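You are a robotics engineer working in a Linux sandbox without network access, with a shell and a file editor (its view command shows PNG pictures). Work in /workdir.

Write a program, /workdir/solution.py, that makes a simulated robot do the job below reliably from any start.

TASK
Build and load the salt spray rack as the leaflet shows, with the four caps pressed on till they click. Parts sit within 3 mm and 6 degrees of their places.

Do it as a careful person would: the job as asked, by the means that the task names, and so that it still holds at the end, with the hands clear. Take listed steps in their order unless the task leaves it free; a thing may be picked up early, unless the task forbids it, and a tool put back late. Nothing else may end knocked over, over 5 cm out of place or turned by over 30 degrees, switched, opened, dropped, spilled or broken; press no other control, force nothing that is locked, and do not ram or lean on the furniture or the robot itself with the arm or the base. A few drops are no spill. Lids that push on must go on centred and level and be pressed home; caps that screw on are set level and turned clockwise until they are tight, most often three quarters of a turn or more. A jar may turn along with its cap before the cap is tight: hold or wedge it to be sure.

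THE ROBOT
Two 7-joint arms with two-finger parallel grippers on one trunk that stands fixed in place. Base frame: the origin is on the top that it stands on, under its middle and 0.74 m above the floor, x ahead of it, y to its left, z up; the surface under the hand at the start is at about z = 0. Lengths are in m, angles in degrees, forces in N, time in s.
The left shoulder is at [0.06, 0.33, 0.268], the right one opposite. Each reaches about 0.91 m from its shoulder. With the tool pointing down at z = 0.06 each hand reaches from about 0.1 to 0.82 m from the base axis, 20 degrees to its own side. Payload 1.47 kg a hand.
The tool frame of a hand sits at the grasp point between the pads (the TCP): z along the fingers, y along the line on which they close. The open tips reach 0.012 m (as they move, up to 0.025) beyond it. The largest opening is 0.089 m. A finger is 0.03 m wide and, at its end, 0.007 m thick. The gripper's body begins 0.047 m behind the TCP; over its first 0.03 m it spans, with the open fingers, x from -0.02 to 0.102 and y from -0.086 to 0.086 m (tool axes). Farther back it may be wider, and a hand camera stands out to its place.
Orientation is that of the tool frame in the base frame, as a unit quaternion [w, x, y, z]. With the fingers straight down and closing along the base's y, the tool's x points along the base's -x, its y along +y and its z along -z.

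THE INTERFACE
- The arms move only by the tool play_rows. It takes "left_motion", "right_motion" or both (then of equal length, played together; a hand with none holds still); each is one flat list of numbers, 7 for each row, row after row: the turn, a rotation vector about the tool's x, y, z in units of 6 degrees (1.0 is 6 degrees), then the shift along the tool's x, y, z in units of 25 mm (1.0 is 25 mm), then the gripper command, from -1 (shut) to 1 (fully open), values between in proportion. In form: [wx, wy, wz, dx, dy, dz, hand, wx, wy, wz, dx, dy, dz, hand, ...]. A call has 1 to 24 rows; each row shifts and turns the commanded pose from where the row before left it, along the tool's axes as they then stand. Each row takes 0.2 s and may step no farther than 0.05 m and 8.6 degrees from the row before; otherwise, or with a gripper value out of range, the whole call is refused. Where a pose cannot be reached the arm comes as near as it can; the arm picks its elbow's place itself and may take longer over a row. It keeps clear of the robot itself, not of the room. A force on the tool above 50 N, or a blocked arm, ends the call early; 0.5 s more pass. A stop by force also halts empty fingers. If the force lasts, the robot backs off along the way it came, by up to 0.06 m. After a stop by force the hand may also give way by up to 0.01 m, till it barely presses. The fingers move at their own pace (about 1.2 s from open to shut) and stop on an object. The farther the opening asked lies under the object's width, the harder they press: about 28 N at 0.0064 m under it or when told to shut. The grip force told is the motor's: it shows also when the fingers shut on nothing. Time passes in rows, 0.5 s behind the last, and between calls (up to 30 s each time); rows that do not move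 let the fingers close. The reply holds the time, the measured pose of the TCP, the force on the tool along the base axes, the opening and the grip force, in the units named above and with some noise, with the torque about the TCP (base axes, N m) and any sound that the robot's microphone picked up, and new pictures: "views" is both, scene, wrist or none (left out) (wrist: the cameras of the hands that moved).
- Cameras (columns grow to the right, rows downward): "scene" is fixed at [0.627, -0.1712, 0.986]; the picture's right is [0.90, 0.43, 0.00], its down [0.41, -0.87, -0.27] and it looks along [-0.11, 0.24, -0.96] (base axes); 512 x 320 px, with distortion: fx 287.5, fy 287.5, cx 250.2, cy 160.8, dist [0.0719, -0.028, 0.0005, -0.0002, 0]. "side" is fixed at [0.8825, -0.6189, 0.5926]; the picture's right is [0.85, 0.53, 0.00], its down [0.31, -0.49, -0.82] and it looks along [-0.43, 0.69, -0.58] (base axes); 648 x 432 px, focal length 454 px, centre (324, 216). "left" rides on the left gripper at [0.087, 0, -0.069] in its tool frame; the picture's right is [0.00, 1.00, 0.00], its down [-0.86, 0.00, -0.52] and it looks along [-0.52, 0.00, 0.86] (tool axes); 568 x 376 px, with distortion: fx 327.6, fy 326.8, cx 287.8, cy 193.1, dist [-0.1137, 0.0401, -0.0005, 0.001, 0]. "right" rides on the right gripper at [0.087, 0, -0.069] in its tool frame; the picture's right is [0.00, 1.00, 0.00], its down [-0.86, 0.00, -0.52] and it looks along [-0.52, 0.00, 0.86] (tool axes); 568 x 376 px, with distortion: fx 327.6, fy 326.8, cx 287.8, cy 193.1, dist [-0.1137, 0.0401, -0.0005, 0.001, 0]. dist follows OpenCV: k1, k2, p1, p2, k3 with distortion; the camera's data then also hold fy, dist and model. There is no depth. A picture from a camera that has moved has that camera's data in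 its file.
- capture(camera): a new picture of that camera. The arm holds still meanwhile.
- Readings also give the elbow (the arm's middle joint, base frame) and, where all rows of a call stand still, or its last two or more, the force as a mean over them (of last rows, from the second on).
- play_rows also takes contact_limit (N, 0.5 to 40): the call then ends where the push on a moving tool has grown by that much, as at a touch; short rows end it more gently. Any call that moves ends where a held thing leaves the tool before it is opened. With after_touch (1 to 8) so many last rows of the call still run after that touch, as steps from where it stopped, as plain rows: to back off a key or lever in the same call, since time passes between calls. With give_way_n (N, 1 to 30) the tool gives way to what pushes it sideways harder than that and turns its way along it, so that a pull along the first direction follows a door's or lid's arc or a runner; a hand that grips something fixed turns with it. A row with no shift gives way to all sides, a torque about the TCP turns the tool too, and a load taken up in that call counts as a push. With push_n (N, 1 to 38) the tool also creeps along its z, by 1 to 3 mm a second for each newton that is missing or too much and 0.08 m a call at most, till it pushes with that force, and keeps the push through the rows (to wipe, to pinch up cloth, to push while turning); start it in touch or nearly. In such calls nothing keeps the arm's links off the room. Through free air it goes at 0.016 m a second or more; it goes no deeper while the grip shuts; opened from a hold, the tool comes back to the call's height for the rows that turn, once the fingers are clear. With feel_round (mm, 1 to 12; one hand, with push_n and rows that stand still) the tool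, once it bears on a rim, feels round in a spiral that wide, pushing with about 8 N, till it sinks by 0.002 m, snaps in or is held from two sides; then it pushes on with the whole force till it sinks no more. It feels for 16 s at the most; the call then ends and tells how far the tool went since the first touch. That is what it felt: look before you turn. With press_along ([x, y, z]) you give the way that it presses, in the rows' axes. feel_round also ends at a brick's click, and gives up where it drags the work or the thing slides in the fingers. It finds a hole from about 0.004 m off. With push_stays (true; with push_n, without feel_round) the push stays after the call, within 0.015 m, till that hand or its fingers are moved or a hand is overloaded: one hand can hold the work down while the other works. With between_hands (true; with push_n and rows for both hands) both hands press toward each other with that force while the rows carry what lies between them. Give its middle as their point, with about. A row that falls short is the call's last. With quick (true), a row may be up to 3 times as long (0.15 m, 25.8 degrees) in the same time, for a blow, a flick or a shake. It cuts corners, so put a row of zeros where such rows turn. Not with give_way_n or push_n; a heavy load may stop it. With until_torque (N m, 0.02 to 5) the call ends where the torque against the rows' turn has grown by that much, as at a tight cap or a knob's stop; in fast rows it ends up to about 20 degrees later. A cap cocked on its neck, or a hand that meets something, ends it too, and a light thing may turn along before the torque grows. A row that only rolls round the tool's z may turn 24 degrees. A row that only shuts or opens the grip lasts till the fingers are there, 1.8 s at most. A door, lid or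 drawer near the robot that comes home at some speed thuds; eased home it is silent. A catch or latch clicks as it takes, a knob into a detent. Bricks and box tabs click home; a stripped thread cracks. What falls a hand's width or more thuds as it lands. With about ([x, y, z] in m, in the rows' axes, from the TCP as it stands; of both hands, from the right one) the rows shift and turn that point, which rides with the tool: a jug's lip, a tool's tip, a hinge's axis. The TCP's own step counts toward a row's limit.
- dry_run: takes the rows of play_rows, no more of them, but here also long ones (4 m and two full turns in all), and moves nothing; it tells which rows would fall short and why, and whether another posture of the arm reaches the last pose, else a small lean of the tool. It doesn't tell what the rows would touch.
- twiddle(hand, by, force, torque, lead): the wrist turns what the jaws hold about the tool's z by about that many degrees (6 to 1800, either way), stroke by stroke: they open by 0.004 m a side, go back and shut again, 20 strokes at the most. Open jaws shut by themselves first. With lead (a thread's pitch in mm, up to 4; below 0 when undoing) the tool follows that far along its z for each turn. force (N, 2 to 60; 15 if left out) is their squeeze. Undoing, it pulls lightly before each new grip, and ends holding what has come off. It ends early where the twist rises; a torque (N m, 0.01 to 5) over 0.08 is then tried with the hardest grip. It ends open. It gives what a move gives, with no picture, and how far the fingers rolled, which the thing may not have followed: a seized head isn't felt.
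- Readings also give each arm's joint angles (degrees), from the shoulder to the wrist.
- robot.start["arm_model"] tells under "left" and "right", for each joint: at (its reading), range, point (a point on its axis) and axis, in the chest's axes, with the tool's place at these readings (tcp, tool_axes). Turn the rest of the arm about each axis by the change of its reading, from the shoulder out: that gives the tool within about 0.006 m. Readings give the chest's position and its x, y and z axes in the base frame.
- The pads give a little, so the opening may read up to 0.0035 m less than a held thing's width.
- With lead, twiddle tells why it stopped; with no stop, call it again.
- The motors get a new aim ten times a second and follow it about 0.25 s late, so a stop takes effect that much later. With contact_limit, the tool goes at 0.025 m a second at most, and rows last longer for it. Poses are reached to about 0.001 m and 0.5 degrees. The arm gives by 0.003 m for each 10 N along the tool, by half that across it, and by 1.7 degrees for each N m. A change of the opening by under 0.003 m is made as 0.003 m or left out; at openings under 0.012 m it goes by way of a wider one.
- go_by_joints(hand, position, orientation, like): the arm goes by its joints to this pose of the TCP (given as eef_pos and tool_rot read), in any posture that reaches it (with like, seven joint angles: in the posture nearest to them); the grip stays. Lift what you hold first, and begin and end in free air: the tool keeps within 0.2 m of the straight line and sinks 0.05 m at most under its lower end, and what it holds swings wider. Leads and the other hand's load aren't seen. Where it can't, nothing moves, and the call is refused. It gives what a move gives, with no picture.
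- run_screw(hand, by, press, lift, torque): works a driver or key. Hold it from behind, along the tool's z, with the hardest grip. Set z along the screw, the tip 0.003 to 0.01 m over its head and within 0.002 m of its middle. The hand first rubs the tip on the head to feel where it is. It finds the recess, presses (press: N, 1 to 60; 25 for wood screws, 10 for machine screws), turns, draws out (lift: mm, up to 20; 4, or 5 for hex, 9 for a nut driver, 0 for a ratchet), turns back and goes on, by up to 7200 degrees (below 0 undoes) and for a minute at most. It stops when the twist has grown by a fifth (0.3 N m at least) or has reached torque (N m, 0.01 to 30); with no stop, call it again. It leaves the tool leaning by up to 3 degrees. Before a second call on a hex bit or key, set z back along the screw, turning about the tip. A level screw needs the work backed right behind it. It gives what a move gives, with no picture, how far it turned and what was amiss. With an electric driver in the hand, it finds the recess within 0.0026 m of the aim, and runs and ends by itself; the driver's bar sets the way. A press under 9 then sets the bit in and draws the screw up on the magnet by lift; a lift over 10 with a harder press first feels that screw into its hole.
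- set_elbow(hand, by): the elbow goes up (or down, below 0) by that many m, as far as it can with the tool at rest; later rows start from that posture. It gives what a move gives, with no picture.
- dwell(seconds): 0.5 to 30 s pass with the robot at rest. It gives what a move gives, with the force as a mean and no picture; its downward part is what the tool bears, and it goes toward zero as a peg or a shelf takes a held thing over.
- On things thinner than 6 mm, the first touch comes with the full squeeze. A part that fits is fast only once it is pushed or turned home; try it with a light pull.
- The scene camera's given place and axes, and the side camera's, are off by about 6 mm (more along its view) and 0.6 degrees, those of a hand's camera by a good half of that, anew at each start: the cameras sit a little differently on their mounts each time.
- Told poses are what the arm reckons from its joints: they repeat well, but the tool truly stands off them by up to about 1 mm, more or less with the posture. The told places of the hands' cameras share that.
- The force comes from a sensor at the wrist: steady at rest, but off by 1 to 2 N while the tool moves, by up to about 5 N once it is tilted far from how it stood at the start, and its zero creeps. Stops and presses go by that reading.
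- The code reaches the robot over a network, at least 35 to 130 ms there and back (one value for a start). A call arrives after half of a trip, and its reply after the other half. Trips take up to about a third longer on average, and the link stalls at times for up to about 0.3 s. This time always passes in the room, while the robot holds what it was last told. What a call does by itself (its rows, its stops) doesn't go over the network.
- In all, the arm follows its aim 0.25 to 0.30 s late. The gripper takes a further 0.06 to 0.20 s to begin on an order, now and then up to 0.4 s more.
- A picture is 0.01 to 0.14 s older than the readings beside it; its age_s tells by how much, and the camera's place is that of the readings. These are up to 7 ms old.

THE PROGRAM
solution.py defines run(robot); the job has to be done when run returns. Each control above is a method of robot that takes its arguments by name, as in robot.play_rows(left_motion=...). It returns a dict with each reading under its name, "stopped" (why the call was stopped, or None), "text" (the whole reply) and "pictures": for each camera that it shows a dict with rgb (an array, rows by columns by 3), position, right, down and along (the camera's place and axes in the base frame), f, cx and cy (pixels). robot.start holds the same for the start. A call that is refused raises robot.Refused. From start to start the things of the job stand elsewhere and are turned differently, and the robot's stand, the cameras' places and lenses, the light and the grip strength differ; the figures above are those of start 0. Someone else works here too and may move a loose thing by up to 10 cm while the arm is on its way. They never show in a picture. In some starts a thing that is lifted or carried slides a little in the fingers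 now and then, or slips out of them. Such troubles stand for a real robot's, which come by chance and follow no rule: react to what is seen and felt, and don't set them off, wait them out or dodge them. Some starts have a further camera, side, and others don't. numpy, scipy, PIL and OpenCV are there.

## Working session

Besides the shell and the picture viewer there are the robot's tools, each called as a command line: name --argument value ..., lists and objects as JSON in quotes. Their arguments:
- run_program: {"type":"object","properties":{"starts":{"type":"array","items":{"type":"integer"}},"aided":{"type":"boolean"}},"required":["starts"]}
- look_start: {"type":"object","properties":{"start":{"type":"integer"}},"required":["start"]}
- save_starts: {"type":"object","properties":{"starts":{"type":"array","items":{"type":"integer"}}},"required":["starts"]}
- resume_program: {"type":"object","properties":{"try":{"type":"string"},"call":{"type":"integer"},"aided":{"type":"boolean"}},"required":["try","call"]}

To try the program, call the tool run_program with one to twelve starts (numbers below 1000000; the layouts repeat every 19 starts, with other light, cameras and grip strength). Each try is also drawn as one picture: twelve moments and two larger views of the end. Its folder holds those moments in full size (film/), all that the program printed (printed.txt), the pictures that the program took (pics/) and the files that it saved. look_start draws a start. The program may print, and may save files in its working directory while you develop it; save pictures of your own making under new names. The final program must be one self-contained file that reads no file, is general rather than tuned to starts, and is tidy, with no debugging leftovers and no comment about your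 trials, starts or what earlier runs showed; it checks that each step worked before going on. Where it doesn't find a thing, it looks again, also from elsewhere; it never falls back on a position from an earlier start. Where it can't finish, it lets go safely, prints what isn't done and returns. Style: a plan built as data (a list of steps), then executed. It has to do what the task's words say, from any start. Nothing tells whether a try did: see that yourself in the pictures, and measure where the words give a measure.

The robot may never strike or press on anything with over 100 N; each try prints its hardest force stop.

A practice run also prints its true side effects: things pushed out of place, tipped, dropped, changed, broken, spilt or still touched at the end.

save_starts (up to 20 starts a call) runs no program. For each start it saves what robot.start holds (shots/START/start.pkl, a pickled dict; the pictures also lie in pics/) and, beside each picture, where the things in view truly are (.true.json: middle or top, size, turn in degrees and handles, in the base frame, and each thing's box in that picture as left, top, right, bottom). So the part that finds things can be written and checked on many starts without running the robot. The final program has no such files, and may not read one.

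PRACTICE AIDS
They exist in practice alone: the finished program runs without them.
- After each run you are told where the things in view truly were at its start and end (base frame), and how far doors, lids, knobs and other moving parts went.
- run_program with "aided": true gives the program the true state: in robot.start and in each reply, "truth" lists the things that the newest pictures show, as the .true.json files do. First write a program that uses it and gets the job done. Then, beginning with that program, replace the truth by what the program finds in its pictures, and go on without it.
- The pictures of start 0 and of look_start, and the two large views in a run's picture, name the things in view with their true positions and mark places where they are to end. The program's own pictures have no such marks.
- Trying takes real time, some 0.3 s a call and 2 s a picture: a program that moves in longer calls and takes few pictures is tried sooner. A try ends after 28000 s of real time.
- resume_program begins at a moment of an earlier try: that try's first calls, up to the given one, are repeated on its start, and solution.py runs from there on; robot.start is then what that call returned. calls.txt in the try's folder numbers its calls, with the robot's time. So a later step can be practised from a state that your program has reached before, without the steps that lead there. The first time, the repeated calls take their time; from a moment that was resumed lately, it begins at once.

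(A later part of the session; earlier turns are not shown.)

run_program --starts '[250,251,252,253,254,255]'

```text
start 250: the program ran to its end; ended at 1124 s after 779 calls; force stops 0; side effects: none; picture: runs/036_start250/film.png
truly, at the start (base frame, m): steel coupon middle [0.345, 0.25, 0.045], turned 90.0 degrees; rack post middle [0.355, -0.23, 0.058], turned 90.0 degrees; rack post middle [0.355, -0.295, 0.058], turned 90.0 degrees; rack post middle [0.425, -0.23, 0.058], turned 90.0 degrees; rack post middle [0.425, -0.295, 0.058], turned 90.0 degrees; hanging rail middle [0.503, -0.05, 0.023], turned 90.0 degrees; yellow zinc specimen bolt middle [0.425, 0.13, 0.04], turned 90.0 degrees; black oxide specimen bolt middle [0.278, 0.263, 0.03], turned 173.0 degrees; hanging rail middle [0.565, -0.05, 0.023], turned 90.0 degrees; yellow zinc specimen bolt middle [0.618, 0.115, 0.03], turned -56.0 degrees; black oxide specimen bolt middle [0.452, 0.248, 0.04], turned -38.0 degrees; post cap middle [0.609, -0.246, 0.009], turned -12.0 degrees; post cap middle [0.614, -0.153, 0.009], turned -40.0 degrees; post cap middle [0.218, -0.353, 0.009], turned -162.0 degrees; post cap middle [0.613, -0.371, 0.011], turned 91.0 degrees; salt spray rack leaflet middle [0.193, -0.06, 0.133], turned 89.0 degrees
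truly, at the end (base frame, m): steel coupon middle [0.39, -0.05, 0.069], turned 90.0 degrees; rack post middle [0.346, -0.145, 0.068], turned 77.0 degrees; rack post middle [0.346, 0.045, 0.068], turned -110.0 degrees; rack post middle [0.436, -0.145, 0.068], turned 95.0 degrees; rack post middle [0.436, 0.045, 0.068], turned -162.0 degrees; hanging rail middle [0.345, -0.05, 0.099], turned 90.0 degrees; yellow zinc specimen bolt middle [0.437, -0.095, 0.084], turned 90.0 degrees; black oxide specimen bolt middle [0.345, -0.095, 0.084], turned 90.0 degrees; hanging rail middle [0.436, -0.05, 0.099], turned 90.0 degrees; yellow zinc specimen bolt middle [0.345, -0.005, 0.084], turned -150.0 degrees; black oxide specimen bolt middle [0.437, -0.005, 0.084], turned 30.0 degrees; post cap middle [0.346, -0.145, 0.113], turned 3.0 degrees; post cap middle [0.346, 0.045, 0.113], turned 96.0 degrees; post cap middle [0.436, -0.145, 0.113], turned 162.0 degrees; post cap middle [0.436, 0.045, 0.113], turned 168.0 degrees; blue t-shirt middle [0.238, -0.522, 0.044], its own corners (two of the hem, then the upper outer ends) [[0.23, -0.428, 0.003], [0.256, -0.532, 0.002], [0.109, -0.441, 0.012], [0.297, -0.453, 0.001]], the middle of its top edge [0.206, -0.632, 0.005], 12% lying open
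The rack is built and loaded.

start 251: the program ran to its end; ended at 1087 s after 823 calls; force stops 0; side effects: none; picture: runs/036_start251/film.png
truly, at the start (base frame, m): steel coupon middle [0.395, 0.3, 0.045], turned 90.0 degrees; rack post middle [0.405, -0.18, 0.058], turned 90.0 degrees; rack post middle [0.405, -0.245, 0.058], turned 90.0 degrees; rack post middle [0.475, -0.18, 0.058], turned 90.0 degrees; rack post middle [0.475, -0.245, 0.058], turned 90.0 degrees; hanging rail middle [0.553, 0.0, 0.023], turned 90.0 degrees; yellow zinc specimen bolt middle [0.475, 0.18, 0.04], turned 90.0 degrees; black oxide specimen bolt middle [0.396, 0.215, 0.04], turned 146.0 degrees; hanging rail middle [0.615, 0.0, 0.023], turned 90.0 degrees; yellow zinc specimen bolt middle [0.3, 0.273, 0.03], turned -155.0 degrees; black oxide specimen bolt middle [0.657, 0.187, 0.03], turned 35.0 degrees; post cap middle [0.663, -0.3, 0.011], turned -99.0 degrees; post cap middle [0.541, -0.344, 0.019], turned 66.0 degrees; post cap middle [0.42, -0.336, 0.019], turned 103.0 degrees; post cap middle [0.683, -0.09, 0.009], turned 101.0 degrees; salt spray rack leaflet middle [0.244, -0.042, 0.133], turned 91.0 degrees
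truly, at the end (base frame, m): steel coupon middle [0.44, 0.0, 0.069], turned 91.0 degrees; rack post middle [0.396, -0.095, 0.068], turned 57.0 degrees; rack post middle [0.486, -0.095, 0.068], turned 32.0 degrees; rack post middle [0.395, 0.095, 0.068], turned -144.0 degrees; rack post middle [0.485, 0.095, 0.068], turned -160.0 degrees; hanging rail middle [0.395, 0.0, 0.099], turned 90.0 degrees; yellow zinc specimen bolt middle [0.485, -0.045, 0.084], turned 90.0 degrees; black oxide specimen bolt middle [0.396, -0.044, 0.084], turned 90.0 degrees; hanging rail middle [0.486, 0.0, 0.099], turned 90.0 degrees; yellow zinc specimen bolt middle [0.395, 0.046, 0.084], turned -30.0 degrees; black oxide specimen bolt middle [0.485, 0.045, 0.084], turned 29.0 degrees; post cap middle [0.485, 0.095, 0.113], turned 140.0 degrees; post cap middle [0.395, 0.095, 0.113], turned -121.0 degrees; post cap middle [0.396, -0.095, 0.113], turned 99.0 degrees; post cap middle [0.486, -0.095, 0.113], turned 20.0 degrees; blue t-shirt middle [0.288, -0.472, 0.044], its own corners (two of the hem, then the upper outer ends) [[0.28, -0.378, 0.003], [0.306, -0.482, 0.002], [0.159, -0.391, 0.012], [0.347, -0.403, 0.001]], the middle of its top edge [0.256, -0.582, 0.005], 12% lying open
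Setback: the cap has moved
Setback: the cap is not where it was
The rack is built and loaded.

start 252: the program ran to its end; ended at 833 s after 668 calls; force stops 0; side effects: none; picture: runs/036_start252/film.png
truly, at the start (base frame, m): steel coupon middle [0.395, 0.2, 0.045], turned 90.0 degrees; rack post middle [0.405, -0.28, 0.058], turned 90.0 degrees; rack post middle [0.405, -0.345, 0.058], turned 90.0 degrees; rack post middle [0.475, -0.28, 0.058], turned 90.0 degrees; rack post middle [0.475, -0.345, 0.058], turned 90.0 degrees; hanging rail middle [0.553, -0.1, 0.023], turned 90.0 degrees; yellow zinc specimen bolt middle [0.438, 0.063, 0.04], turned 78.0 degrees; black oxide specimen bolt middle [0.32, 0.157, 0.01], turned 178.0 degrees; hanging rail middle [0.615, -0.1, 0.023], turned 90.0 degrees; yellow zinc specimen bolt middle [0.353, 0.279, 0.03], turned 95.0 degrees; black oxide specimen bolt middle [0.576, 0.216, 0.04], turned -69.0 degrees; post cap middle [0.541, -0.366, 0.019], turned -126.0 degrees; post cap middle [0.674, -0.156, 0.009], turned -121.0 degrees; post cap middle [0.373, -0.415, 0.019], turned -116.0 degrees; post cap middle [0.628, -0.306, 0.019], turned -28.0 degrees; salt spray rack leaflet middle [0.23, -0.11, 0.133], turned 90.0 degrees
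truly, at the end (base frame, m): steel coupon middle [0.44, -0.101, 0.069], turned 90.0 degrees; rack post middle [0.395, -0.195, 0.068], turned 92.0 degrees; rack post middle [0.485, -0.195, 0.068], turned 101.0 degrees; rack post middle [0.395, -0.005, 0.068], turned -116.0 degrees; rack post middle [0.485, -0.005, 0.068], turned 116.0 degrees; hanging rail middle [0.395, -0.101, 0.099], turned 90.0 degrees; yellow zinc specimen bolt middle [0.485, -0.146, 0.084], turned 89.0 degrees; black oxide specimen bolt middle [0.485, -0.056, 0.084], turned -89.0 degrees; hanging rail middle [0.486, -0.101, 0.099], turned 90.0 degrees; yellow zinc specimen bolt middle [0.395, -0.056, 0.084], turned 29.0 degrees; black oxide specimen bolt middle [0.396, -0.145, 0.084], turned -154.0 degrees; post cap middle [0.395, -0.005, 0.113], turned 56.0 degrees; post cap middle [0.485, -0.005, 0.113], turned -42.0 degrees; post cap middle [0.395, -0.195, 0.113], turned -104.0 degrees; post cap middle [0.485, -0.195, 0.113], turned -20.0 degrees; blue t-shirt middle [0.288, -0.572, 0.044], its own corners (two of the hem, then the upper outer ends) [[0.28, -0.478, 0.003], [0.306, -0.582, 0.002], [0.159, -0.491, 0.012], [0.347, -0.503, 0.001]], the middle of its top edge [0.256, -0.682, 0.005], 12% lying open
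The rack is built and loaded.

start 253: the program ran to its end; ended at 849 s after 644 calls; force stops 0; side effects: none; picture: runs/036_start253/film.png
truly, at the start (base frame, m): steel coupon middle [0.395, 0.3, 0.045], turned 90.0 degrees; rack post middle [0.405, -0.18, 0.058], turned 90.0 degrees; rack post middle [0.405, -0.245, 0.058], turned 90.0 degrees; rack post middle [0.475, -0.18, 0.058], turned 90.0 degrees; rack post middle [0.475, -0.245, 0.058], turned 90.0 degrees; hanging rail middle [0.553, 0.0, 0.023], turned 90.0 degrees; yellow zinc specimen bolt middle [0.475, 0.18, 0.04], turned 90.0 degrees; black oxide specimen bolt middle [0.478, 0.341, 0.04], turned -109.0 degrees; hanging rail middle [0.615, 0.0, 0.023], turned 90.0 degrees; yellow zinc specimen bolt middle [0.321, 0.314, 0.03], turned 51.0 degrees; black oxide specimen bolt middle [0.591, 0.247, 0.04], turned 69.0 degrees; post cap middle [0.597, -0.257, 0.019], turned 133.0 degrees; post cap middle [0.381, -0.282, 0.019], turned -96.0 degrees; post cap middle [0.602, -0.315, 0.019], turned -66.0 degrees; post cap middle [0.671, -0.122, 0.009], turned 86.0 degrees; salt spray rack leaflet middle [0.227, 0.004, 0.133], turned 97.0 degrees
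truly, at the end (base frame, m): steel coupon middle [0.44, -0.001, 0.069], turned 90.0 degrees; rack post middle [0.395, -0.095, 0.068], turned 94.0 degrees; rack post middle [0.395, 0.095, 0.068], turned 179.0 degrees; rack post middle [0.485, -0.095, 0.068], turned 93.0 degrees; rack post middle [0.485, 0.095, 0.068], turned -163.0 degrees; hanging rail middle [0.396, 0.0, 0.099], turned 90.0 degrees; yellow zinc specimen bolt middle [0.486, -0.046, 0.084], turned 90.0 degrees; black oxide specimen bolt middle [0.395, -0.045, 0.084], turned 152.0 degrees; hanging rail middle [0.486, 0.0, 0.099], turned 90.0 degrees; yellow zinc specimen bolt middle [0.396, 0.045, 0.084], turned 151.0 degrees; black oxide specimen bolt middle [0.486, 0.045, 0.084], turned 87.0 degrees; post cap middle [0.395, 0.095, 0.113], turned -56.0 degrees; post cap middle [0.395, -0.095, 0.113], turned 152.0 degrees; post cap middle [0.485, -0.095, 0.113], turned -39.0 degrees; post cap middle [0.485, 0.095, 0.113], turned 101.0 degrees; blue t-shirt middle [0.288, -0.472, 0.044], its own corners (two of the hem, then the upper outer ends) [[0.28, -0.378, 0.003], [0.306, -0.482, 0.002], [0.159, -0.391, 0.012], [0.347, -0.403, 0.001]], the middle of its top edge [0.256, -0.582, 0.005], 12% lying open
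The rack is built and loaded.

start 254: the program ran to its end; ended at 922 s after 721 calls; force stops 0; side effects: none; picture: runs/036_start254/film.png
truly, at the start (base frame, m): steel coupon middle [0.395, 0.3, 0.045], turned 90.0 degrees; rack post middle [0.405, -0.18, 0.058], turned 90.0 degrees; rack post middle [0.405, -0.245, 0.058], turned 90.0 degrees; rack post middle [0.475, -0.18, 0.058], turned 90.0 degrees; rack post middle [0.475, -0.245, 0.058], turned 90.0 degrees; hanging rail middle [0.553, 0.0, 0.023], turned 90.0 degrees; yellow zinc specimen bolt middle [0.407, 0.163, 0.04], turned -55.0 degrees; black oxide specimen bolt middle [0.427, 0.39, 0.01], turned 19.0 degrees; hanging rail middle [0.615, 0.0, 0.023], turned 90.0 degrees; yellow zinc specimen bolt middle [0.675, 0.007, 0.03], turned -67.0 degrees; black oxide specimen bolt middle [0.653, 0.21, 0.03], turned 130.0 degrees; post cap middle [0.673, -0.063, 0.009], turned 88.0 degrees; post cap middle [0.549, -0.301, 0.019], turned 100.0 degrees; post cap middle [0.49, -0.337, 0.019], turned 139.0 degrees; post cap middle [0.678, -0.142, 0.009], turned 166.0 degrees; salt spray rack leaflet middle [0.241, 0.03, 0.133], turned 91.0 degrees
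truly, at the end (base frame, m): steel coupon middle [0.44, -0.001, 0.069], turned 90.0 degrees; rack post middle [0.395, -0.095, 0.068], turned 34.0 degrees; rack post middle [0.394, 0.095, 0.068], turned 159.0 degrees; rack post middle [0.484, 0.095, 0.068], turned 124.0 degrees; rack post middle [0.485, -0.095, 0.068], turned -7.0 degrees; hanging rail middle [0.395, 0.0, 0.099], turned 90.0 degrees; yellow zinc specimen bolt middle [0.394, 0.045, 0.084], turned 90.0 degrees; black oxide specimen bolt middle [0.485, 0.046, 0.084], turned -89.0 degrees; hanging rail middle [0.485, 0.001, 0.099], turned 90.0 degrees; yellow zinc specimen bolt middle [0.485, -0.045, 0.084], turned -90.0 degrees; black oxide specimen bolt middle [0.395, -0.044, 0.084], turned -30.0 degrees; post cap middle [0.484, 0.095, 0.113], turned 86.0 degrees; post cap middle [0.394, 0.095, 0.113], turned -91.0 degrees; post cap middle [0.395, -0.095, 0.113], turned 131.0 degrees; post cap middle [0.485, -0.095, 0.113], turned 172.0 degrees; blue t-shirt middle [0.288, -0.472, 0.044], its own corners (two of the hem, then the upper outer ends) [[0.28, -0.378, 0.003], [0.306, -0.482, 0.002], [0.159, -0.391, 0.012], [0.347, -0.403, 0.001]], the middle of its top edge [0.256, -0.582, 0.005], 12% lying open
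The rack is built and loaded.

start 255: the program ran to its end; ended at 979 s after 789 calls; force stops 0; side effects: none; picture: runs/036_start255/film.png
truly, at the start (base frame, m): steel coupon middle [0.395, 0.25, 0.045], turned 90.0 degrees; rack post middle [0.405, -0.23, 0.058], turned 90.0 degrees; rack post middle [0.405, -0.295, 0.058], turned 90.0 degrees; rack post middle [0.475, -0.23, 0.058], turned 90.0 degrees; rack post middle [0.475, -0.295, 0.058], turned 90.0 degrees; hanging rail middle [0.553, -0.05, 0.023], turned 90.0 degrees; yellow zinc specimen bolt middle [0.475, 0.13, 0.04], turned 90.0 degrees; black oxide specimen bolt middle [0.329, 0.315, 0.03], turned 47.0 degrees; hanging rail middle [0.615, -0.05, 0.023], turned 90.0 degrees; yellow zinc specimen bolt middle [0.376, 0.137, 0.04], turned -105.0 degrees; black oxide specimen bolt middle [0.469, 0.339, 0.01], turned 146.0 degrees; post cap middle [0.617, -0.377, 0.019], turned 68.0 degrees; post cap middle [0.309, -0.296, 0.009], turned 126.0 degrees; post cap middle [0.573, -0.353, 0.019], turned -59.0 degrees; post cap middle [0.516, -0.341, 0.019], turned 92.0 degrees; rack base middle [0.44, -0.05, 0.029], turned 90.0 degrees
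truly, at the end (base frame, m): steel coupon middle [0.442, -0.049, 0.069], turned 90.0 degrees; rack post middle [0.395, -0.145, 0.068], turned 92.0 degrees; rack post middle [0.394, 0.045, 0.068], turned -116.0 degrees; rack post middle [0.485, -0.145, 0.068], turned 97.0 degrees; rack post middle [0.484, 0.045, 0.068], turned 104.0 degrees; hanging rail middle [0.395, -0.051, 0.099], turned 90.0 degrees; yellow zinc specimen bolt middle [0.484, -0.096, 0.084], turned 90.0 degrees; black oxide specimen bolt middle [0.395, -0.095, 0.084], turned -30.0 degrees; hanging rail middle [0.485, -0.051, 0.099], turned 90.0 degrees; yellow zinc specimen bolt middle [0.394, -0.006, 0.084], turned -150.0 degrees; black oxide specimen bolt middle [0.485, -0.006, 0.084], turned 150.0 degrees; post cap middle [0.484, 0.045, 0.113], turned 171.0 degrees; post cap middle [0.395, -0.145, 0.113], turned 4.0 degrees; post cap middle [0.485, -0.145, 0.113], turned -49.0 degrees; post cap middle [0.394, 0.045, 0.113], turned -94.0 degrees; blue t-shirt middle [0.288, -0.522, 0.044], its own corners (two of the hem, then the upper outer ends) [[0.28, -0.428, 0.003], [0.306, -0.532, 0.002], [0.159, -0.441, 0.012], [0.347, -0.453, 0.001]], the middle of its top edge [0.256, -0.632, 0.005], 12% lying open
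The rack is built and loaded.
```

View /workdir/runs/036_start255/film.png

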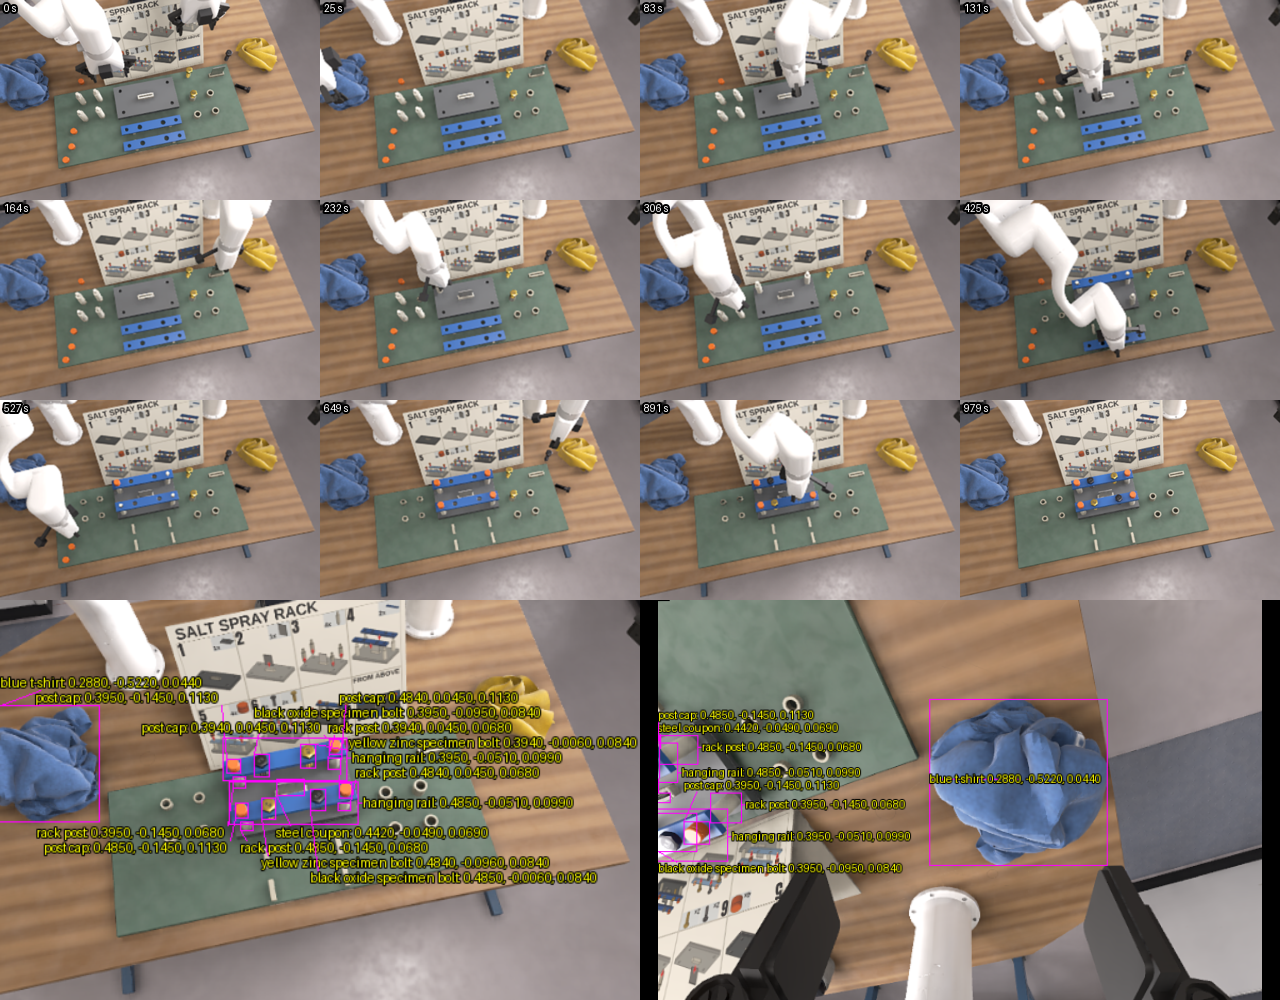

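```bash
cd /workdir; ls runs/036_start255; head -c 1200 runs/036_start255/calls.txt; echo; for s in 250 251 252 253 254 255; do echo $s $(grep -ci -E "snap|click" runs/036_start$s/calls.txt); done
```

```text
calls.txt
film
film.png
pics
printed.txt
solution.py
1 0.1 s dry_run
2 5.5 s play_rows
3 7.1 s play_rows
4 7.2 s dry_run
5 12.5 s play_rows
6 13.5 s play_rows
7 13.6 s capture
8 13.7 s dry_run
9 15.6 s play_rows
10 15.7 s capture
11 15.8 s dry_run
12 19.0 s play_rows
13 19.0 s capture
14 19.3 s dry_run
15 24.7 s play_rows
16 25.7 s play_rows
17 25.7 s capture
18 25.8 s dry_run
19 28.4 s play_rows
20 28.5 s capture
21 28.6 s dry_run
22 34.0 s play_rows
23 34.8 s play_rows
24 34.8 s dry_run
25 37.2 s play_rows
26 37.3 s capture
27 37.3 s dry_run
28 38.9 s play_rows
29 39.0 s capture
30 39.1 s dry_run
31 42.3 s play_rows
32 42.3 s capture
33 42.4 s dry_run
34 47.8 s play_rows
35 48.8 s play_rows
36 48.9 s capture
37 49.0 s dry_run
38 51.6 s play_rows
39 51.6 s capture
40 69.6 s dry_run
41 75.0 s play_rows
42 76.0 s play_rows
43 76.0 s capture
44 76.1 s dry_run
45 79.3 s play_rows
46 79.4 s capture
47 79.5 s dry_run
48 82.9 s play_rows
49 82.9 s capture
50 83.5 s dry_run
51 88.9 s play_rows
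52 90.5 s play_rows
53 90.6 s dry_run
54 94.4 s play_rows
55 94.5 s capture
56 94.6 s dry_run
57 97.8 s play_rows
58 97.8 s capture
59 97.9 s dry_run
60 101.1 s play_rows
61 101.2 s capture
62 131.2 s dry_run
63 136.7 s play_rows
64 138.1 s play_rows

250 0
251 0
252 0
253 0
254 0
255 0
```

run_program --starts '[256,257,258,259,260,261]'

```text
start 256: the program ran to its end; ended at 910 s after 697 calls; force stops 0; side effects: none; picture: runs/037_start256/film.png
truly, at the start (base frame, m): steel coupon middle [0.345, 0.25, 0.045], turned 90.0 degrees; rack post middle [0.355, -0.23, 0.058], turned 90.0 degrees; rack post middle [0.355, -0.295, 0.058], turned 90.0 degrees; rack post middle [0.425, -0.23, 0.058], turned 90.0 degrees; rack post middle [0.425, -0.295, 0.058], turned 90.0 degrees; hanging rail middle [0.503, -0.05, 0.023], turned 90.0 degrees; yellow zinc specimen bolt middle [0.425, 0.13, 0.04], turned 90.0 degrees; black oxide specimen bolt middle [0.274, 0.29, 0.03], turned -36.0 degrees; hanging rail middle [0.565, -0.05, 0.023], turned 90.0 degrees; yellow zinc specimen bolt middle [0.557, 0.102, 0.04], turned 38.0 degrees; black oxide specimen bolt middle [0.561, 0.2, 0.04], turned 110.0 degrees; post cap middle [0.617, -0.28, 0.009], turned 145.0 degrees; post cap middle [0.608, -0.201, 0.009], turned -135.0 degrees; post cap middle [0.528, -0.377, 0.019], turned -169.0 degrees; post cap middle [0.507, -0.249, 0.019], turned -33.0 degrees; rack base middle [0.39, -0.05, 0.029], turned 90.0 degrees
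truly, at the end (base frame, m): steel coupon middle [0.39, -0.05, 0.069], turned 90.0 degrees; rack post middle [0.346, -0.145, 0.068], turned 3.0 degrees; rack post middle [0.345, 0.045, 0.068], turned -113.0 degrees; rack post middle [0.435, 0.045, 0.068], turned -174.0 degrees; rack post middle [0.436, -0.145, 0.068], turned 112.0 degrees; hanging rail middle [0.345, -0.05, 0.099], turned 90.0 degrees; yellow zinc specimen bolt middle [0.436, -0.095, 0.084], turned 91.0 degrees; black oxide specimen bolt middle [0.346, -0.096, 0.084], turned -90.0 degrees; hanging rail middle [0.436, -0.05, 0.099], turned 90.0 degrees; yellow zinc specimen bolt middle [0.346, -0.006, 0.084], turned -30.0 degrees; black oxide specimen bolt middle [0.436, -0.004, 0.084], turned 151.0 degrees; post cap middle [0.436, -0.145, 0.113], turned 136.0 degrees; post cap middle [0.435, 0.045, 0.113], turned -85.0 degrees; post cap middle [0.345, 0.045, 0.113], turned 14.0 degrees; post cap middle [0.346, -0.145, 0.113], turned -50.0 degrees; blue t-shirt middle [0.238, -0.522, 0.044], its own corners (two of the hem, then the upper outer ends) [[0.23, -0.428, 0.003], [0.256, -0.532, 0.002], [0.109, -0.441, 0.012], [0.297, -0.453, 0.001]], the middle of its top edge [0.206, -0.632, 0.005], 12% lying open
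The rack is built and loaded.

start 257: the program ran to its end; ended at 900 s after 666 calls; force stops 0; side effects: none; picture: runs/037_start257/film.png
truly, at the start (base frame, m): steel coupon middle [0.345, 0.25, 0.045], turned 90.0 degrees; rack post middle [0.355, -0.23, 0.058], turned 90.0 degrees; rack post middle [0.355, -0.295, 0.058], turned 90.0 degrees; rack post middle [0.425, -0.23, 0.058], turned 90.0 degrees; rack post middle [0.425, -0.295, 0.058], turned 90.0 degrees; hanging rail middle [0.503, -0.05, 0.023], turned 90.0 degrees; yellow zinc specimen bolt middle [0.425, 0.13, 0.04], turned 90.0 degrees; black oxide specimen bolt middle [0.284, 0.298, 0.03], turned -142.0 degrees; hanging rail middle [0.565, -0.05, 0.023], turned 90.0 degrees; yellow zinc specimen bolt middle [0.586, 0.197, 0.04], turned 13.0 degrees; black oxide specimen bolt middle [0.365, 0.32, 0.03], turned -36.0 degrees; post cap middle [0.248, -0.306, 0.009], turned 82.0 degrees; post cap middle [0.619, -0.053, 0.009], turned 33.0 degrees; post cap middle [0.423, -0.376, 0.019], turned -152.0 degrees; post cap middle [0.517, -0.218, 0.019], turned 63.0 degrees; rack base middle [0.39, -0.05, 0.029], turned 90.0 degrees
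truly, at the end (base frame, m): steel coupon middle [0.39, -0.049, 0.069], turned 91.0 degrees; rack post middle [0.346, -0.145, 0.068], turned 99.0 degrees; rack post middle [0.345, 0.045, 0.068], turned -110.0 degrees; rack post middle [0.435, -0.144, 0.068], turned 102.0 degrees; rack post middle [0.435, 0.046, 0.068], turned 96.0 degrees; hanging rail middle [0.345, -0.05, 0.099], turned 90.0 degrees; yellow zinc specimen bolt middle [0.436, -0.094, 0.084], turned 92.0 degrees; black oxide specimen bolt middle [0.346, -0.095, 0.084], turned 150.0 degrees; hanging rail middle [0.436, -0.049, 0.099], turned 90.0 degrees; yellow zinc specimen bolt middle [0.346, -0.005, 0.084], turned -88.0 degrees; black oxide specimen bolt middle [0.436, -0.004, 0.084], turned -29.0 degrees; post cap middle [0.435, 0.046, 0.113], turned -138.0 degrees; post cap middle [0.435, -0.144, 0.113], turned -4.0 degrees; post cap middle [0.346, -0.145, 0.113], turned 116.0 degrees; post cap middle [0.345, 0.045, 0.113], turned -144.0 degrees; blue t-shirt middle [0.238, -0.522, 0.044], its own corners (two of the hem, then the upper outer ends) [[0.23, -0.428, 0.003], [0.256, -0.532, 0.002], [0.109, -0.441, 0.012], [0.297, -0.453, 0.001]], the middle of its top edge [0.206, -0.632, 0.005], 12% lying open
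The rack is built and loaded.

start 258: the program ran to its end; ended at 944 s after 749 calls; force stops 0; side effects: none; picture: runs/037_start258/film.png
truly, at the start (base frame, m): steel coupon middle [0.395, 0.2, 0.045], turned 90.0 degrees; rack post middle [0.405, -0.28, 0.058], turned 90.0 degrees; rack post middle [0.405, -0.345, 0.058], turned 90.0 degrees; rack post middle [0.475, -0.28, 0.058], turned 90.0 degrees; rack post middle [0.475, -0.345, 0.058], turned 90.0 degrees; hanging rail middle [0.553, -0.1, 0.023], turned 90.0 degrees; yellow zinc specimen bolt middle [0.475, 0.08, 0.04], turned 90.0 degrees; black oxide specimen bolt middle [0.349, 0.289, 0.03], turned -172.0 degrees; hanging rail middle [0.615, -0.1, 0.023], turned 90.0 degrees; yellow zinc specimen bolt middle [0.393, 0.128, 0.04], turned -151.0 degrees; black oxide specimen bolt middle [0.665, -0.01, 0.03], turned 145.0 degrees; post cap middle [0.571, -0.309, 0.019], turned 85.0 degrees; post cap middle [0.671, -0.12, 0.009], turned 46.0 degrees; post cap middle [0.663, -0.427, 0.009], turned 1.0 degrees; post cap middle [0.673, -0.193, 0.009], turned -29.0 degrees; salt spray rack leaflet middle [0.236, -0.125, 0.133], turned 88.0 degrees
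truly, at the end (base frame, m): steel coupon middle [0.44, -0.099, 0.069], turned 90.0 degrees; rack post middle [0.395, -0.195, 0.068], turned 18.0 degrees; rack post middle [0.395, -0.005, 0.068], turned 141.0 degrees; rack post middle [0.485, -0.195, 0.068], turned 17.0 degrees; rack post middle [0.485, -0.005, 0.068], turned -158.0 degrees; hanging rail middle [0.395, -0.1, 0.099], turned 90.0 degrees; yellow zinc specimen bolt middle [0.485, -0.146, 0.084], turned 90.0 degrees; black oxide specimen bolt middle [0.395, -0.145, 0.084], turned 30.0 degrees; hanging rail middle [0.485, -0.101, 0.099], turned 90.0 degrees; yellow zinc specimen bolt middle [0.395, -0.054, 0.084], turned 150.0 degrees; black oxide specimen bolt middle [0.485, -0.056, 0.084], turned -148.0 degrees; post cap middle [0.395, -0.195, 0.113], turned -23.0 degrees; post cap middle [0.485, -0.005, 0.113], turned 128.0 degrees; post cap middle [0.395, -0.005, 0.113], turned 119.0 degrees; post cap middle [0.485, -0.195, 0.113], turned -101.0 degrees; blue t-shirt middle [0.288, -0.572, 0.044], its own corners (two of the hem, then the upper outer ends) [[0.28, -0.478, 0.003], [0.306, -0.582, 0.002], [0.159, -0.491, 0.012], [0.347, -0.503, 0.001]], the middle of its top edge [0.256, -0.682, 0.005], 12% lying open
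Setback: the coupon left the fingers
Setback: the yellow bolt has moved
The rack is built and loaded.

start 259: the program ran to its end; ended at 997 s after 780 calls; force stops 0; side effects: none; picture: runs/037_start259/film.png
truly, at the start (base frame, m): steel coupon middle [0.445, 0.25, 0.045], turned 90.0 degrees; rack post middle [0.455, -0.23, 0.058], turned 90.0 degrees; rack post middle [0.455, -0.295, 0.058], turned 90.0 degrees; rack post middle [0.525, -0.23, 0.058], turned 90.0 degrees; rack post middle [0.525, -0.295, 0.058], turned 90.0 degrees; hanging rail middle [0.603, -0.05, 0.023], turned 90.0 degrees; yellow zinc specimen bolt middle [0.525, 0.13, 0.04], turned 90.0 degrees; black oxide specimen bolt middle [0.431, 0.134, 0.04], turned 35.0 degrees; hanging rail middle [0.665, -0.05, 0.023], turned 90.0 degrees; yellow zinc specimen bolt middle [0.58, 0.165, 0.04], turned -119.0 degrees; black oxide specimen bolt middle [0.451, 0.18, 0.04], turned -170.0 degrees; post cap middle [0.648, -0.243, 0.019], turned -173.0 degrees; post cap middle [0.536, -0.357, 0.019], turned 67.0 degrees; post cap middle [0.457, -0.34, 0.019], turned 41.0 degrees; post cap middle [0.722, 0.051, 0.009], turned 50.0 degrees; salt spray rack leaflet middle [0.286, -0.042, 0.133], turned 89.0 degrees
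truly, at the end (base frame, m): steel coupon middle [0.492, -0.05, 0.069], turned 90.0 degrees; rack post middle [0.445, -0.145, 0.068], turned -17.0 degrees; rack post middle [0.445, 0.045, 0.068], turned -119.0 degrees; rack post middle [0.535, 0.045, 0.068], turned -165.0 degrees; rack post middle [0.535, -0.145, 0.068], turned 24.0 degrees; hanging rail middle [0.445, -0.05, 0.099], turned 90.0 degrees; yellow zinc specimen bolt middle [0.536, -0.095, 0.084], turned 88.0 degrees; black oxide specimen bolt middle [0.537, -0.005, 0.084], turned 90.0 degrees; hanging rail middle [0.536, -0.05, 0.099], turned 90.0 degrees; yellow zinc specimen bolt middle [0.444, -0.005, 0.084], turned -90.0 degrees; black oxide specimen bolt middle [0.446, -0.095, 0.084], turned 151.0 degrees; post cap middle [0.535, 0.045, 0.113], turned 141.0 degrees; post cap middle [0.445, -0.145, 0.113], turned 68.0 degrees; post cap middle [0.445, 0.045, 0.113], turned -121.0 degrees; post cap middle [0.535, -0.145, 0.113], turned 20.0 degrees; blue t-shirt middle [0.338, -0.522, 0.044], its own corners (two of the hem, then the upper outer ends) [[0.33, -0.428, 0.003], [0.356, -0.532, 0.002], [0.209, -0.441, 0.012], [0.397, -0.453, 0.001]], the middle of its top edge [0.306, -0.632, 0.005], 12% lying open
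Setback: the coupon left the fingers
Setback: the cap left the fingers
The rack is built and loaded.

start 260: the program ran to its end; ended at 1364 s after 1025 calls; force stops 0; side effects: none; picture: runs/037_start260/film.png
truly, at the start (base frame, m): steel coupon middle [0.445, 0.2, 0.045], turned 90.0 degrees; rack post middle [0.455, -0.28, 0.058], turned 90.0 degrees; rack post middle [0.455, -0.345, 0.058], turned 90.0 degrees; rack post middle [0.525, -0.28, 0.058], turned 90.0 degrees; rack post middle [0.525, -0.345, 0.058], turned 90.0 degrees; hanging rail middle [0.603, -0.1, 0.023], turned 90.0 degrees; yellow zinc specimen bolt middle [0.525, 0.08, 0.04], turned 90.0 degrees; black oxide specimen bolt middle [0.642, 0.164, 0.04], turned 59.0 degrees; hanging rail middle [0.665, -0.1, 0.023], turned 90.0 degrees; yellow zinc specimen bolt middle [0.436, 0.081, 0.04], turned 166.0 degrees; black oxide specimen bolt middle [0.647, 0.23, 0.04], turned -145.0 degrees; post cap middle [0.733, -0.329, 0.009], turned 32.0 degrees; post cap middle [0.379, -0.366, 0.011], turned 89.0 degrees; post cap middle [0.451, -0.436, 0.019], turned 80.0 degrees; post cap middle [0.652, -0.427, 0.019], turned 109.0 degrees; salt spray rack leaflet middle [0.279, -0.113, 0.133], turned 92.0 degrees
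truly, at the end (base frame, m): steel coupon middle [0.49, -0.1, 0.069], turned 90.0 degrees; rack post middle [0.445, -0.195, 0.068], turned 93.0 degrees; rack post middle [0.445, -0.005, 0.068], turned 147.0 degrees; rack post middle [0.535, -0.195, 0.068], turned 85.0 degrees; rack post middle [0.535, -0.004, 0.068], turned 121.0 degrees; hanging rail middle [0.445, -0.101, 0.099], turned 90.0 degrees; yellow zinc specimen bolt middle [0.534, -0.144, 0.084], turned 90.0 degrees; black oxide specimen bolt middle [0.444, -0.146, 0.084], turned -91.0 degrees; hanging rail middle [0.535, -0.099, 0.099], turned 90.0 degrees; yellow zinc specimen bolt middle [0.444, -0.056, 0.084], turned 89.0 degrees; black oxide specimen bolt middle [0.536, -0.053, 0.084], turned -89.0 degrees; post cap middle [0.535, -0.195, 0.113], turned -52.0 degrees; post cap middle [0.535, -0.004, 0.113], turned 0.0 degrees; post cap middle [0.445, -0.195, 0.113], turned 75.0 degrees; post cap middle [0.445, -0.005, 0.113], turned -66.0 degrees; blue t-shirt middle [0.338, -0.572, 0.044], its own corners (two of the hem, then the upper outer ends) [[0.33, -0.478, 0.003], [0.356, -0.582, 0.002], [0.209, -0.491, 0.012], [0.397, -0.503, 0.001]], the middle of its top edge [0.306, -0.682, 0.005], 12% lying open
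Setback: the cap has moved
Setback: the cap is not where it was
Setback: the black bolt left the fingers
The rack is built and loaded.

start 261: the program ran to its end; ended at 1541 s after 1081 calls; force stops 0; side effects: none; picture: runs/037_start261/film.png
truly, at the start (base frame, m): steel coupon middle [0.445, 0.25, 0.045], turned 90.0 degrees; rack post middle [0.455, -0.23, 0.058], turned 90.0 degrees; rack post middle [0.455, -0.295, 0.058], turned 90.0 degrees; rack post middle [0.525, -0.23, 0.058], turned 90.0 degrees; rack post middle [0.525, -0.295, 0.058], turned 90.0 degrees; hanging rail middle [0.603, -0.05, 0.023], turned 90.0 degrees; yellow zinc specimen bolt middle [0.484, 0.107, 0.04], turned 159.0 degrees; black oxide specimen bolt middle [0.442, 0.332, 0.03], turned -167.0 degrees; hanging rail middle [0.665, -0.05, 0.023], turned 90.0 degrees; yellow zinc specimen bolt middle [0.715, -0.024, 0.03], turned 70.0 degrees; black oxide specimen bolt middle [0.431, 0.143, 0.04], turned -66.0 degrees; post cap middle [0.51, -0.363, 0.019], turned -34.0 degrees; post cap middle [0.721, -0.178, 0.009], turned -17.0 degrees; post cap middle [0.614, -0.378, 0.019], turned -130.0 degrees; post cap middle [0.633, -0.324, 0.019], turned 158.0 degrees; salt spray rack leaflet middle [0.277, -0.021, 0.133], turned 88.0 degrees
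truly, at the end (base frame, m): steel coupon middle [0.49, -0.049, 0.069], turned -90.0 degrees; rack post middle [0.536, 0.045, 0.068], turned 56.0 degrees; rack post middle [0.445, -0.144, 0.068], turned 20.0 degrees; rack post middle [0.535, -0.145, 0.068], turned 94.0 degrees; rack post middle [0.445, 0.045, 0.068], turned -110.0 degrees; hanging rail middle [0.446, -0.049, 0.099], turned 90.0 degrees; yellow zinc specimen bolt middle [0.445, -0.004, 0.084], turned -150.0 degrees; black oxide specimen bolt middle [0.446, -0.093, 0.084], turned 90.0 degrees; hanging rail middle [0.536, -0.049, 0.099], turned 90.0 degrees; yellow zinc specimen bolt middle [0.535, -0.094, 0.084], turned 29.0 degrees; black oxide specimen bolt middle [0.536, -0.005, 0.084], turned 30.0 degrees; post cap middle [0.445, -0.144, 0.113], turned -30.0 degrees; post cap middle [0.536, 0.045, 0.113], turned 48.0 degrees; post cap middle [0.445, 0.045, 0.113], turned 56.0 degrees; post cap middle [0.535, -0.145, 0.113], turned 177.0 degrees; blue t-shirt middle [0.338, -0.522, 0.044], its own corners (two of the hem, then the upper outer ends) [[0.33, -0.428, 0.003], [0.356, -0.532, 0.002], [0.209, -0.441, 0.012], [0.397, -0.453, 0.001]], the middle of its top edge [0.306, -0.632, 0.005], 12% lying open
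Setback: the post left the fingers
Setback: the rail left the fingers
Setback: the black bolt left the fingers
Setback: the black bolt left the fingers
Setback: the hands find no place to meet
Setback: the black bolt left the fingers
The rack is built and loaded.
```

View /workdir/runs/037_start261/film.png

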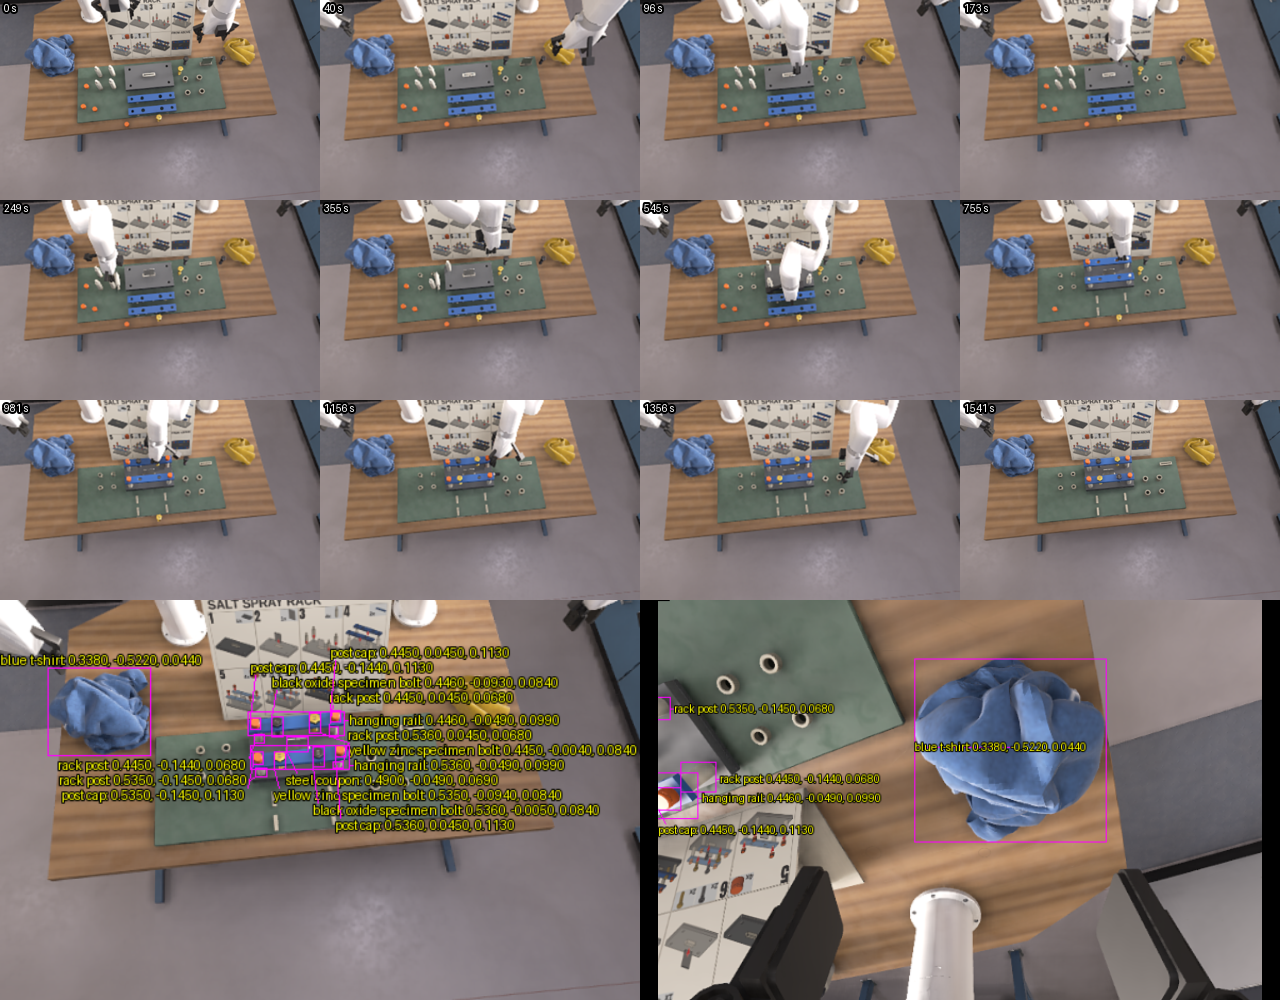

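```bash
cd /workdir; cp solution.py tmp/final_036.py; ls runs/037_start261/pics | grep png | wc -l; ls runs/037_start261/pics | grep png | tail -120 | tr '\n' ' '; cat tmp/mont.py
```

```text
171
157_right.png 160_right.png 164_right.png 171_right.png 176_right.png 180_right.png 185_right.png 189_right.png 192_right.png 197_right.png 211_right.png 221_right.png 224_right.png 228_right.png 233_right.png 248_right.png 256_right.png 260_right.png 263_right.png 268_right.png 282_right.png 291_right.png 298_right.png 303_right.png 309_right.png 330_right.png 336_right.png 342_right.png 358_right.png 359_left.png 372_left.png 382_left.png 385_left.png 388_left.png 393_left.png 406_left.png 413_left.png 416_left.png 419_left.png 427_right.png 442_right.png 445_right.png 448_right.png 451_right.png 455_right.png 459_right.png 462_right.png 465_right.png 469_right.png 472_right.png 478_right.png 490_right.png 500_right.png 504_right.png 510_right.png 516_right.png 525_right.png 539_right.png 556_right.png 560_right.png 565_right.png 571_right.png 582_right.png 599_right.png 603_right.png 608_right.png 614_right.png 627_right.png 644_right.png 661_right.png 665_right.png 671_right.png 677_right.png 689_right.png 708_right.png 727_right.png 732_left.png 735_left.png 741_left.png 754_left.png 763_left.png 766_left.png 769_left.png 774_left.png 785_left.png 795_left.png 799_left.png 804_left.png 812_right.png 824_right.png 833_right.png 839_left.png 842_left.png 848_left.png 862_left.png 865_left.png 868_left.png 872_left.png 876_left.png 882_right.png 885_right.png 888_right.png 894_left.png 899_left.png 907_left.png 919_left.png 923_left.png 926_left.png 930_left.png 935_left.png 940_left.png 944_left.png 947_left.png 951_left.png 957_left.png 961_left.png 966_left.png 986_left.png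 989_left.png 995_left.png import sys,cv2,numpy as np,glob
# usage: mont.py dir cols scale names...
d,cols,sc=sys.argv[1],int(sys.argv[2]),float(sys.argv[3])
ims=[]
for n in sys.argv[4:]:
    for f in sorted(glob.glob(f'{d}/{n}*.png')+glob.glob(f'{d}/{n}*.jpg')):
        im=cv2.imread(f); im=cv2.resize(im,(int(568*sc),int(376*sc)),interpolation=cv2.INTER_CUBIC if sc>=1 else cv2.INTER_AREA)
        cv2.putText(im,f.split('/')[-1][:-4],(3,14),0,.5,(0,0,255),1); ims.append(im)
while len(ims)%cols: ims.append(ims[0]*0)
cv2.imwrite('/workdir/tmp/v.png',np.vstack([np.hstack(ims[i:i+cols]) for i in range(0,len(ims),cols)]))
```

```bash
cd /workdir && ls runs/037_start261/pics | grep -E '^10[0-9][0-9].*png' | tr '\n' ' '; python3 tmp/mont.py runs/037_start261/pics 4 0.6 839_ 848_ 862_ 872_ 876_ 894_ 899_ 907_ 919_ 935_ 940_ 957_ 961_ 966_ 986_ 989_ 995_ 100[0-9]_ 101[0-9]_ | head; sed -n '848,862p;907,919p;966,986p' runs/037_start261/calls.txt | tr '\n' ';'
```

```text
1009_left.png 1012_left.png 1015_left.png 1021_left.png 1026_left.png 1031_left.png 1034_left.png 1039_right.png 1044_left.png 1047_left.png 1052_left.png 1073_left.png 1078_left.png 1084_left.png 1097_left.png 1098_right.png 848 1143.1 s capture;849 1156.4 s dry_run;850 1157.2 s play_rows;851 1162.7 s play_rows;852 1163.7 s play_rows;853 1164.7 s play_rows;854 1164.8 s dry_run;855 1164.9 s capture;856 1165.8 s play_rows;857 1166.6 s play_rows;858 1170.1 s play_rows;859 1171.6 s play_rows;860 1172.4 s play_rows;861 1173.6 s play_rows;862 1174.0 s dry_run;907 1263.4 s play_rows;908 1263.5 s capture;909 1274.5 s dry_run;910 1279.2 s play_rows;911 1280.2 s play_rows;912 1280.3 s dry_run;913 1280.4 s capture;914 1281.3 s play_rows;915 1282.2 s play_rows;916 1283.0 s play_rows;917 1283.8 s play_rows;918 1287.0 s play_rows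;919 1288.4 s play_rows;966 1357.4 s capture;967 1357.7 s dry_run;968 1358.5 s play_rows;969 1361.4 s play_rows;970 1362.4 s play_rows;971 1362.5 s capture;972 1367.0 s dry_run;973 1368.0 s play_rows;974 1373.6 s play_rows;975 1377.8 s play_rows;976 1377.9 s capture;977 1378.2 s dry_run;978 1381.9 s play_rows;979 1382.0 s capture;980 1382.3 s dry_run;981 1386.7 s play_rows;982 1386.8 s dry_run;983 1392.1 s play_rows;984 1392.2 s capture;985 1395.8 s dry_run;986 1401.0 s play_rows;
```

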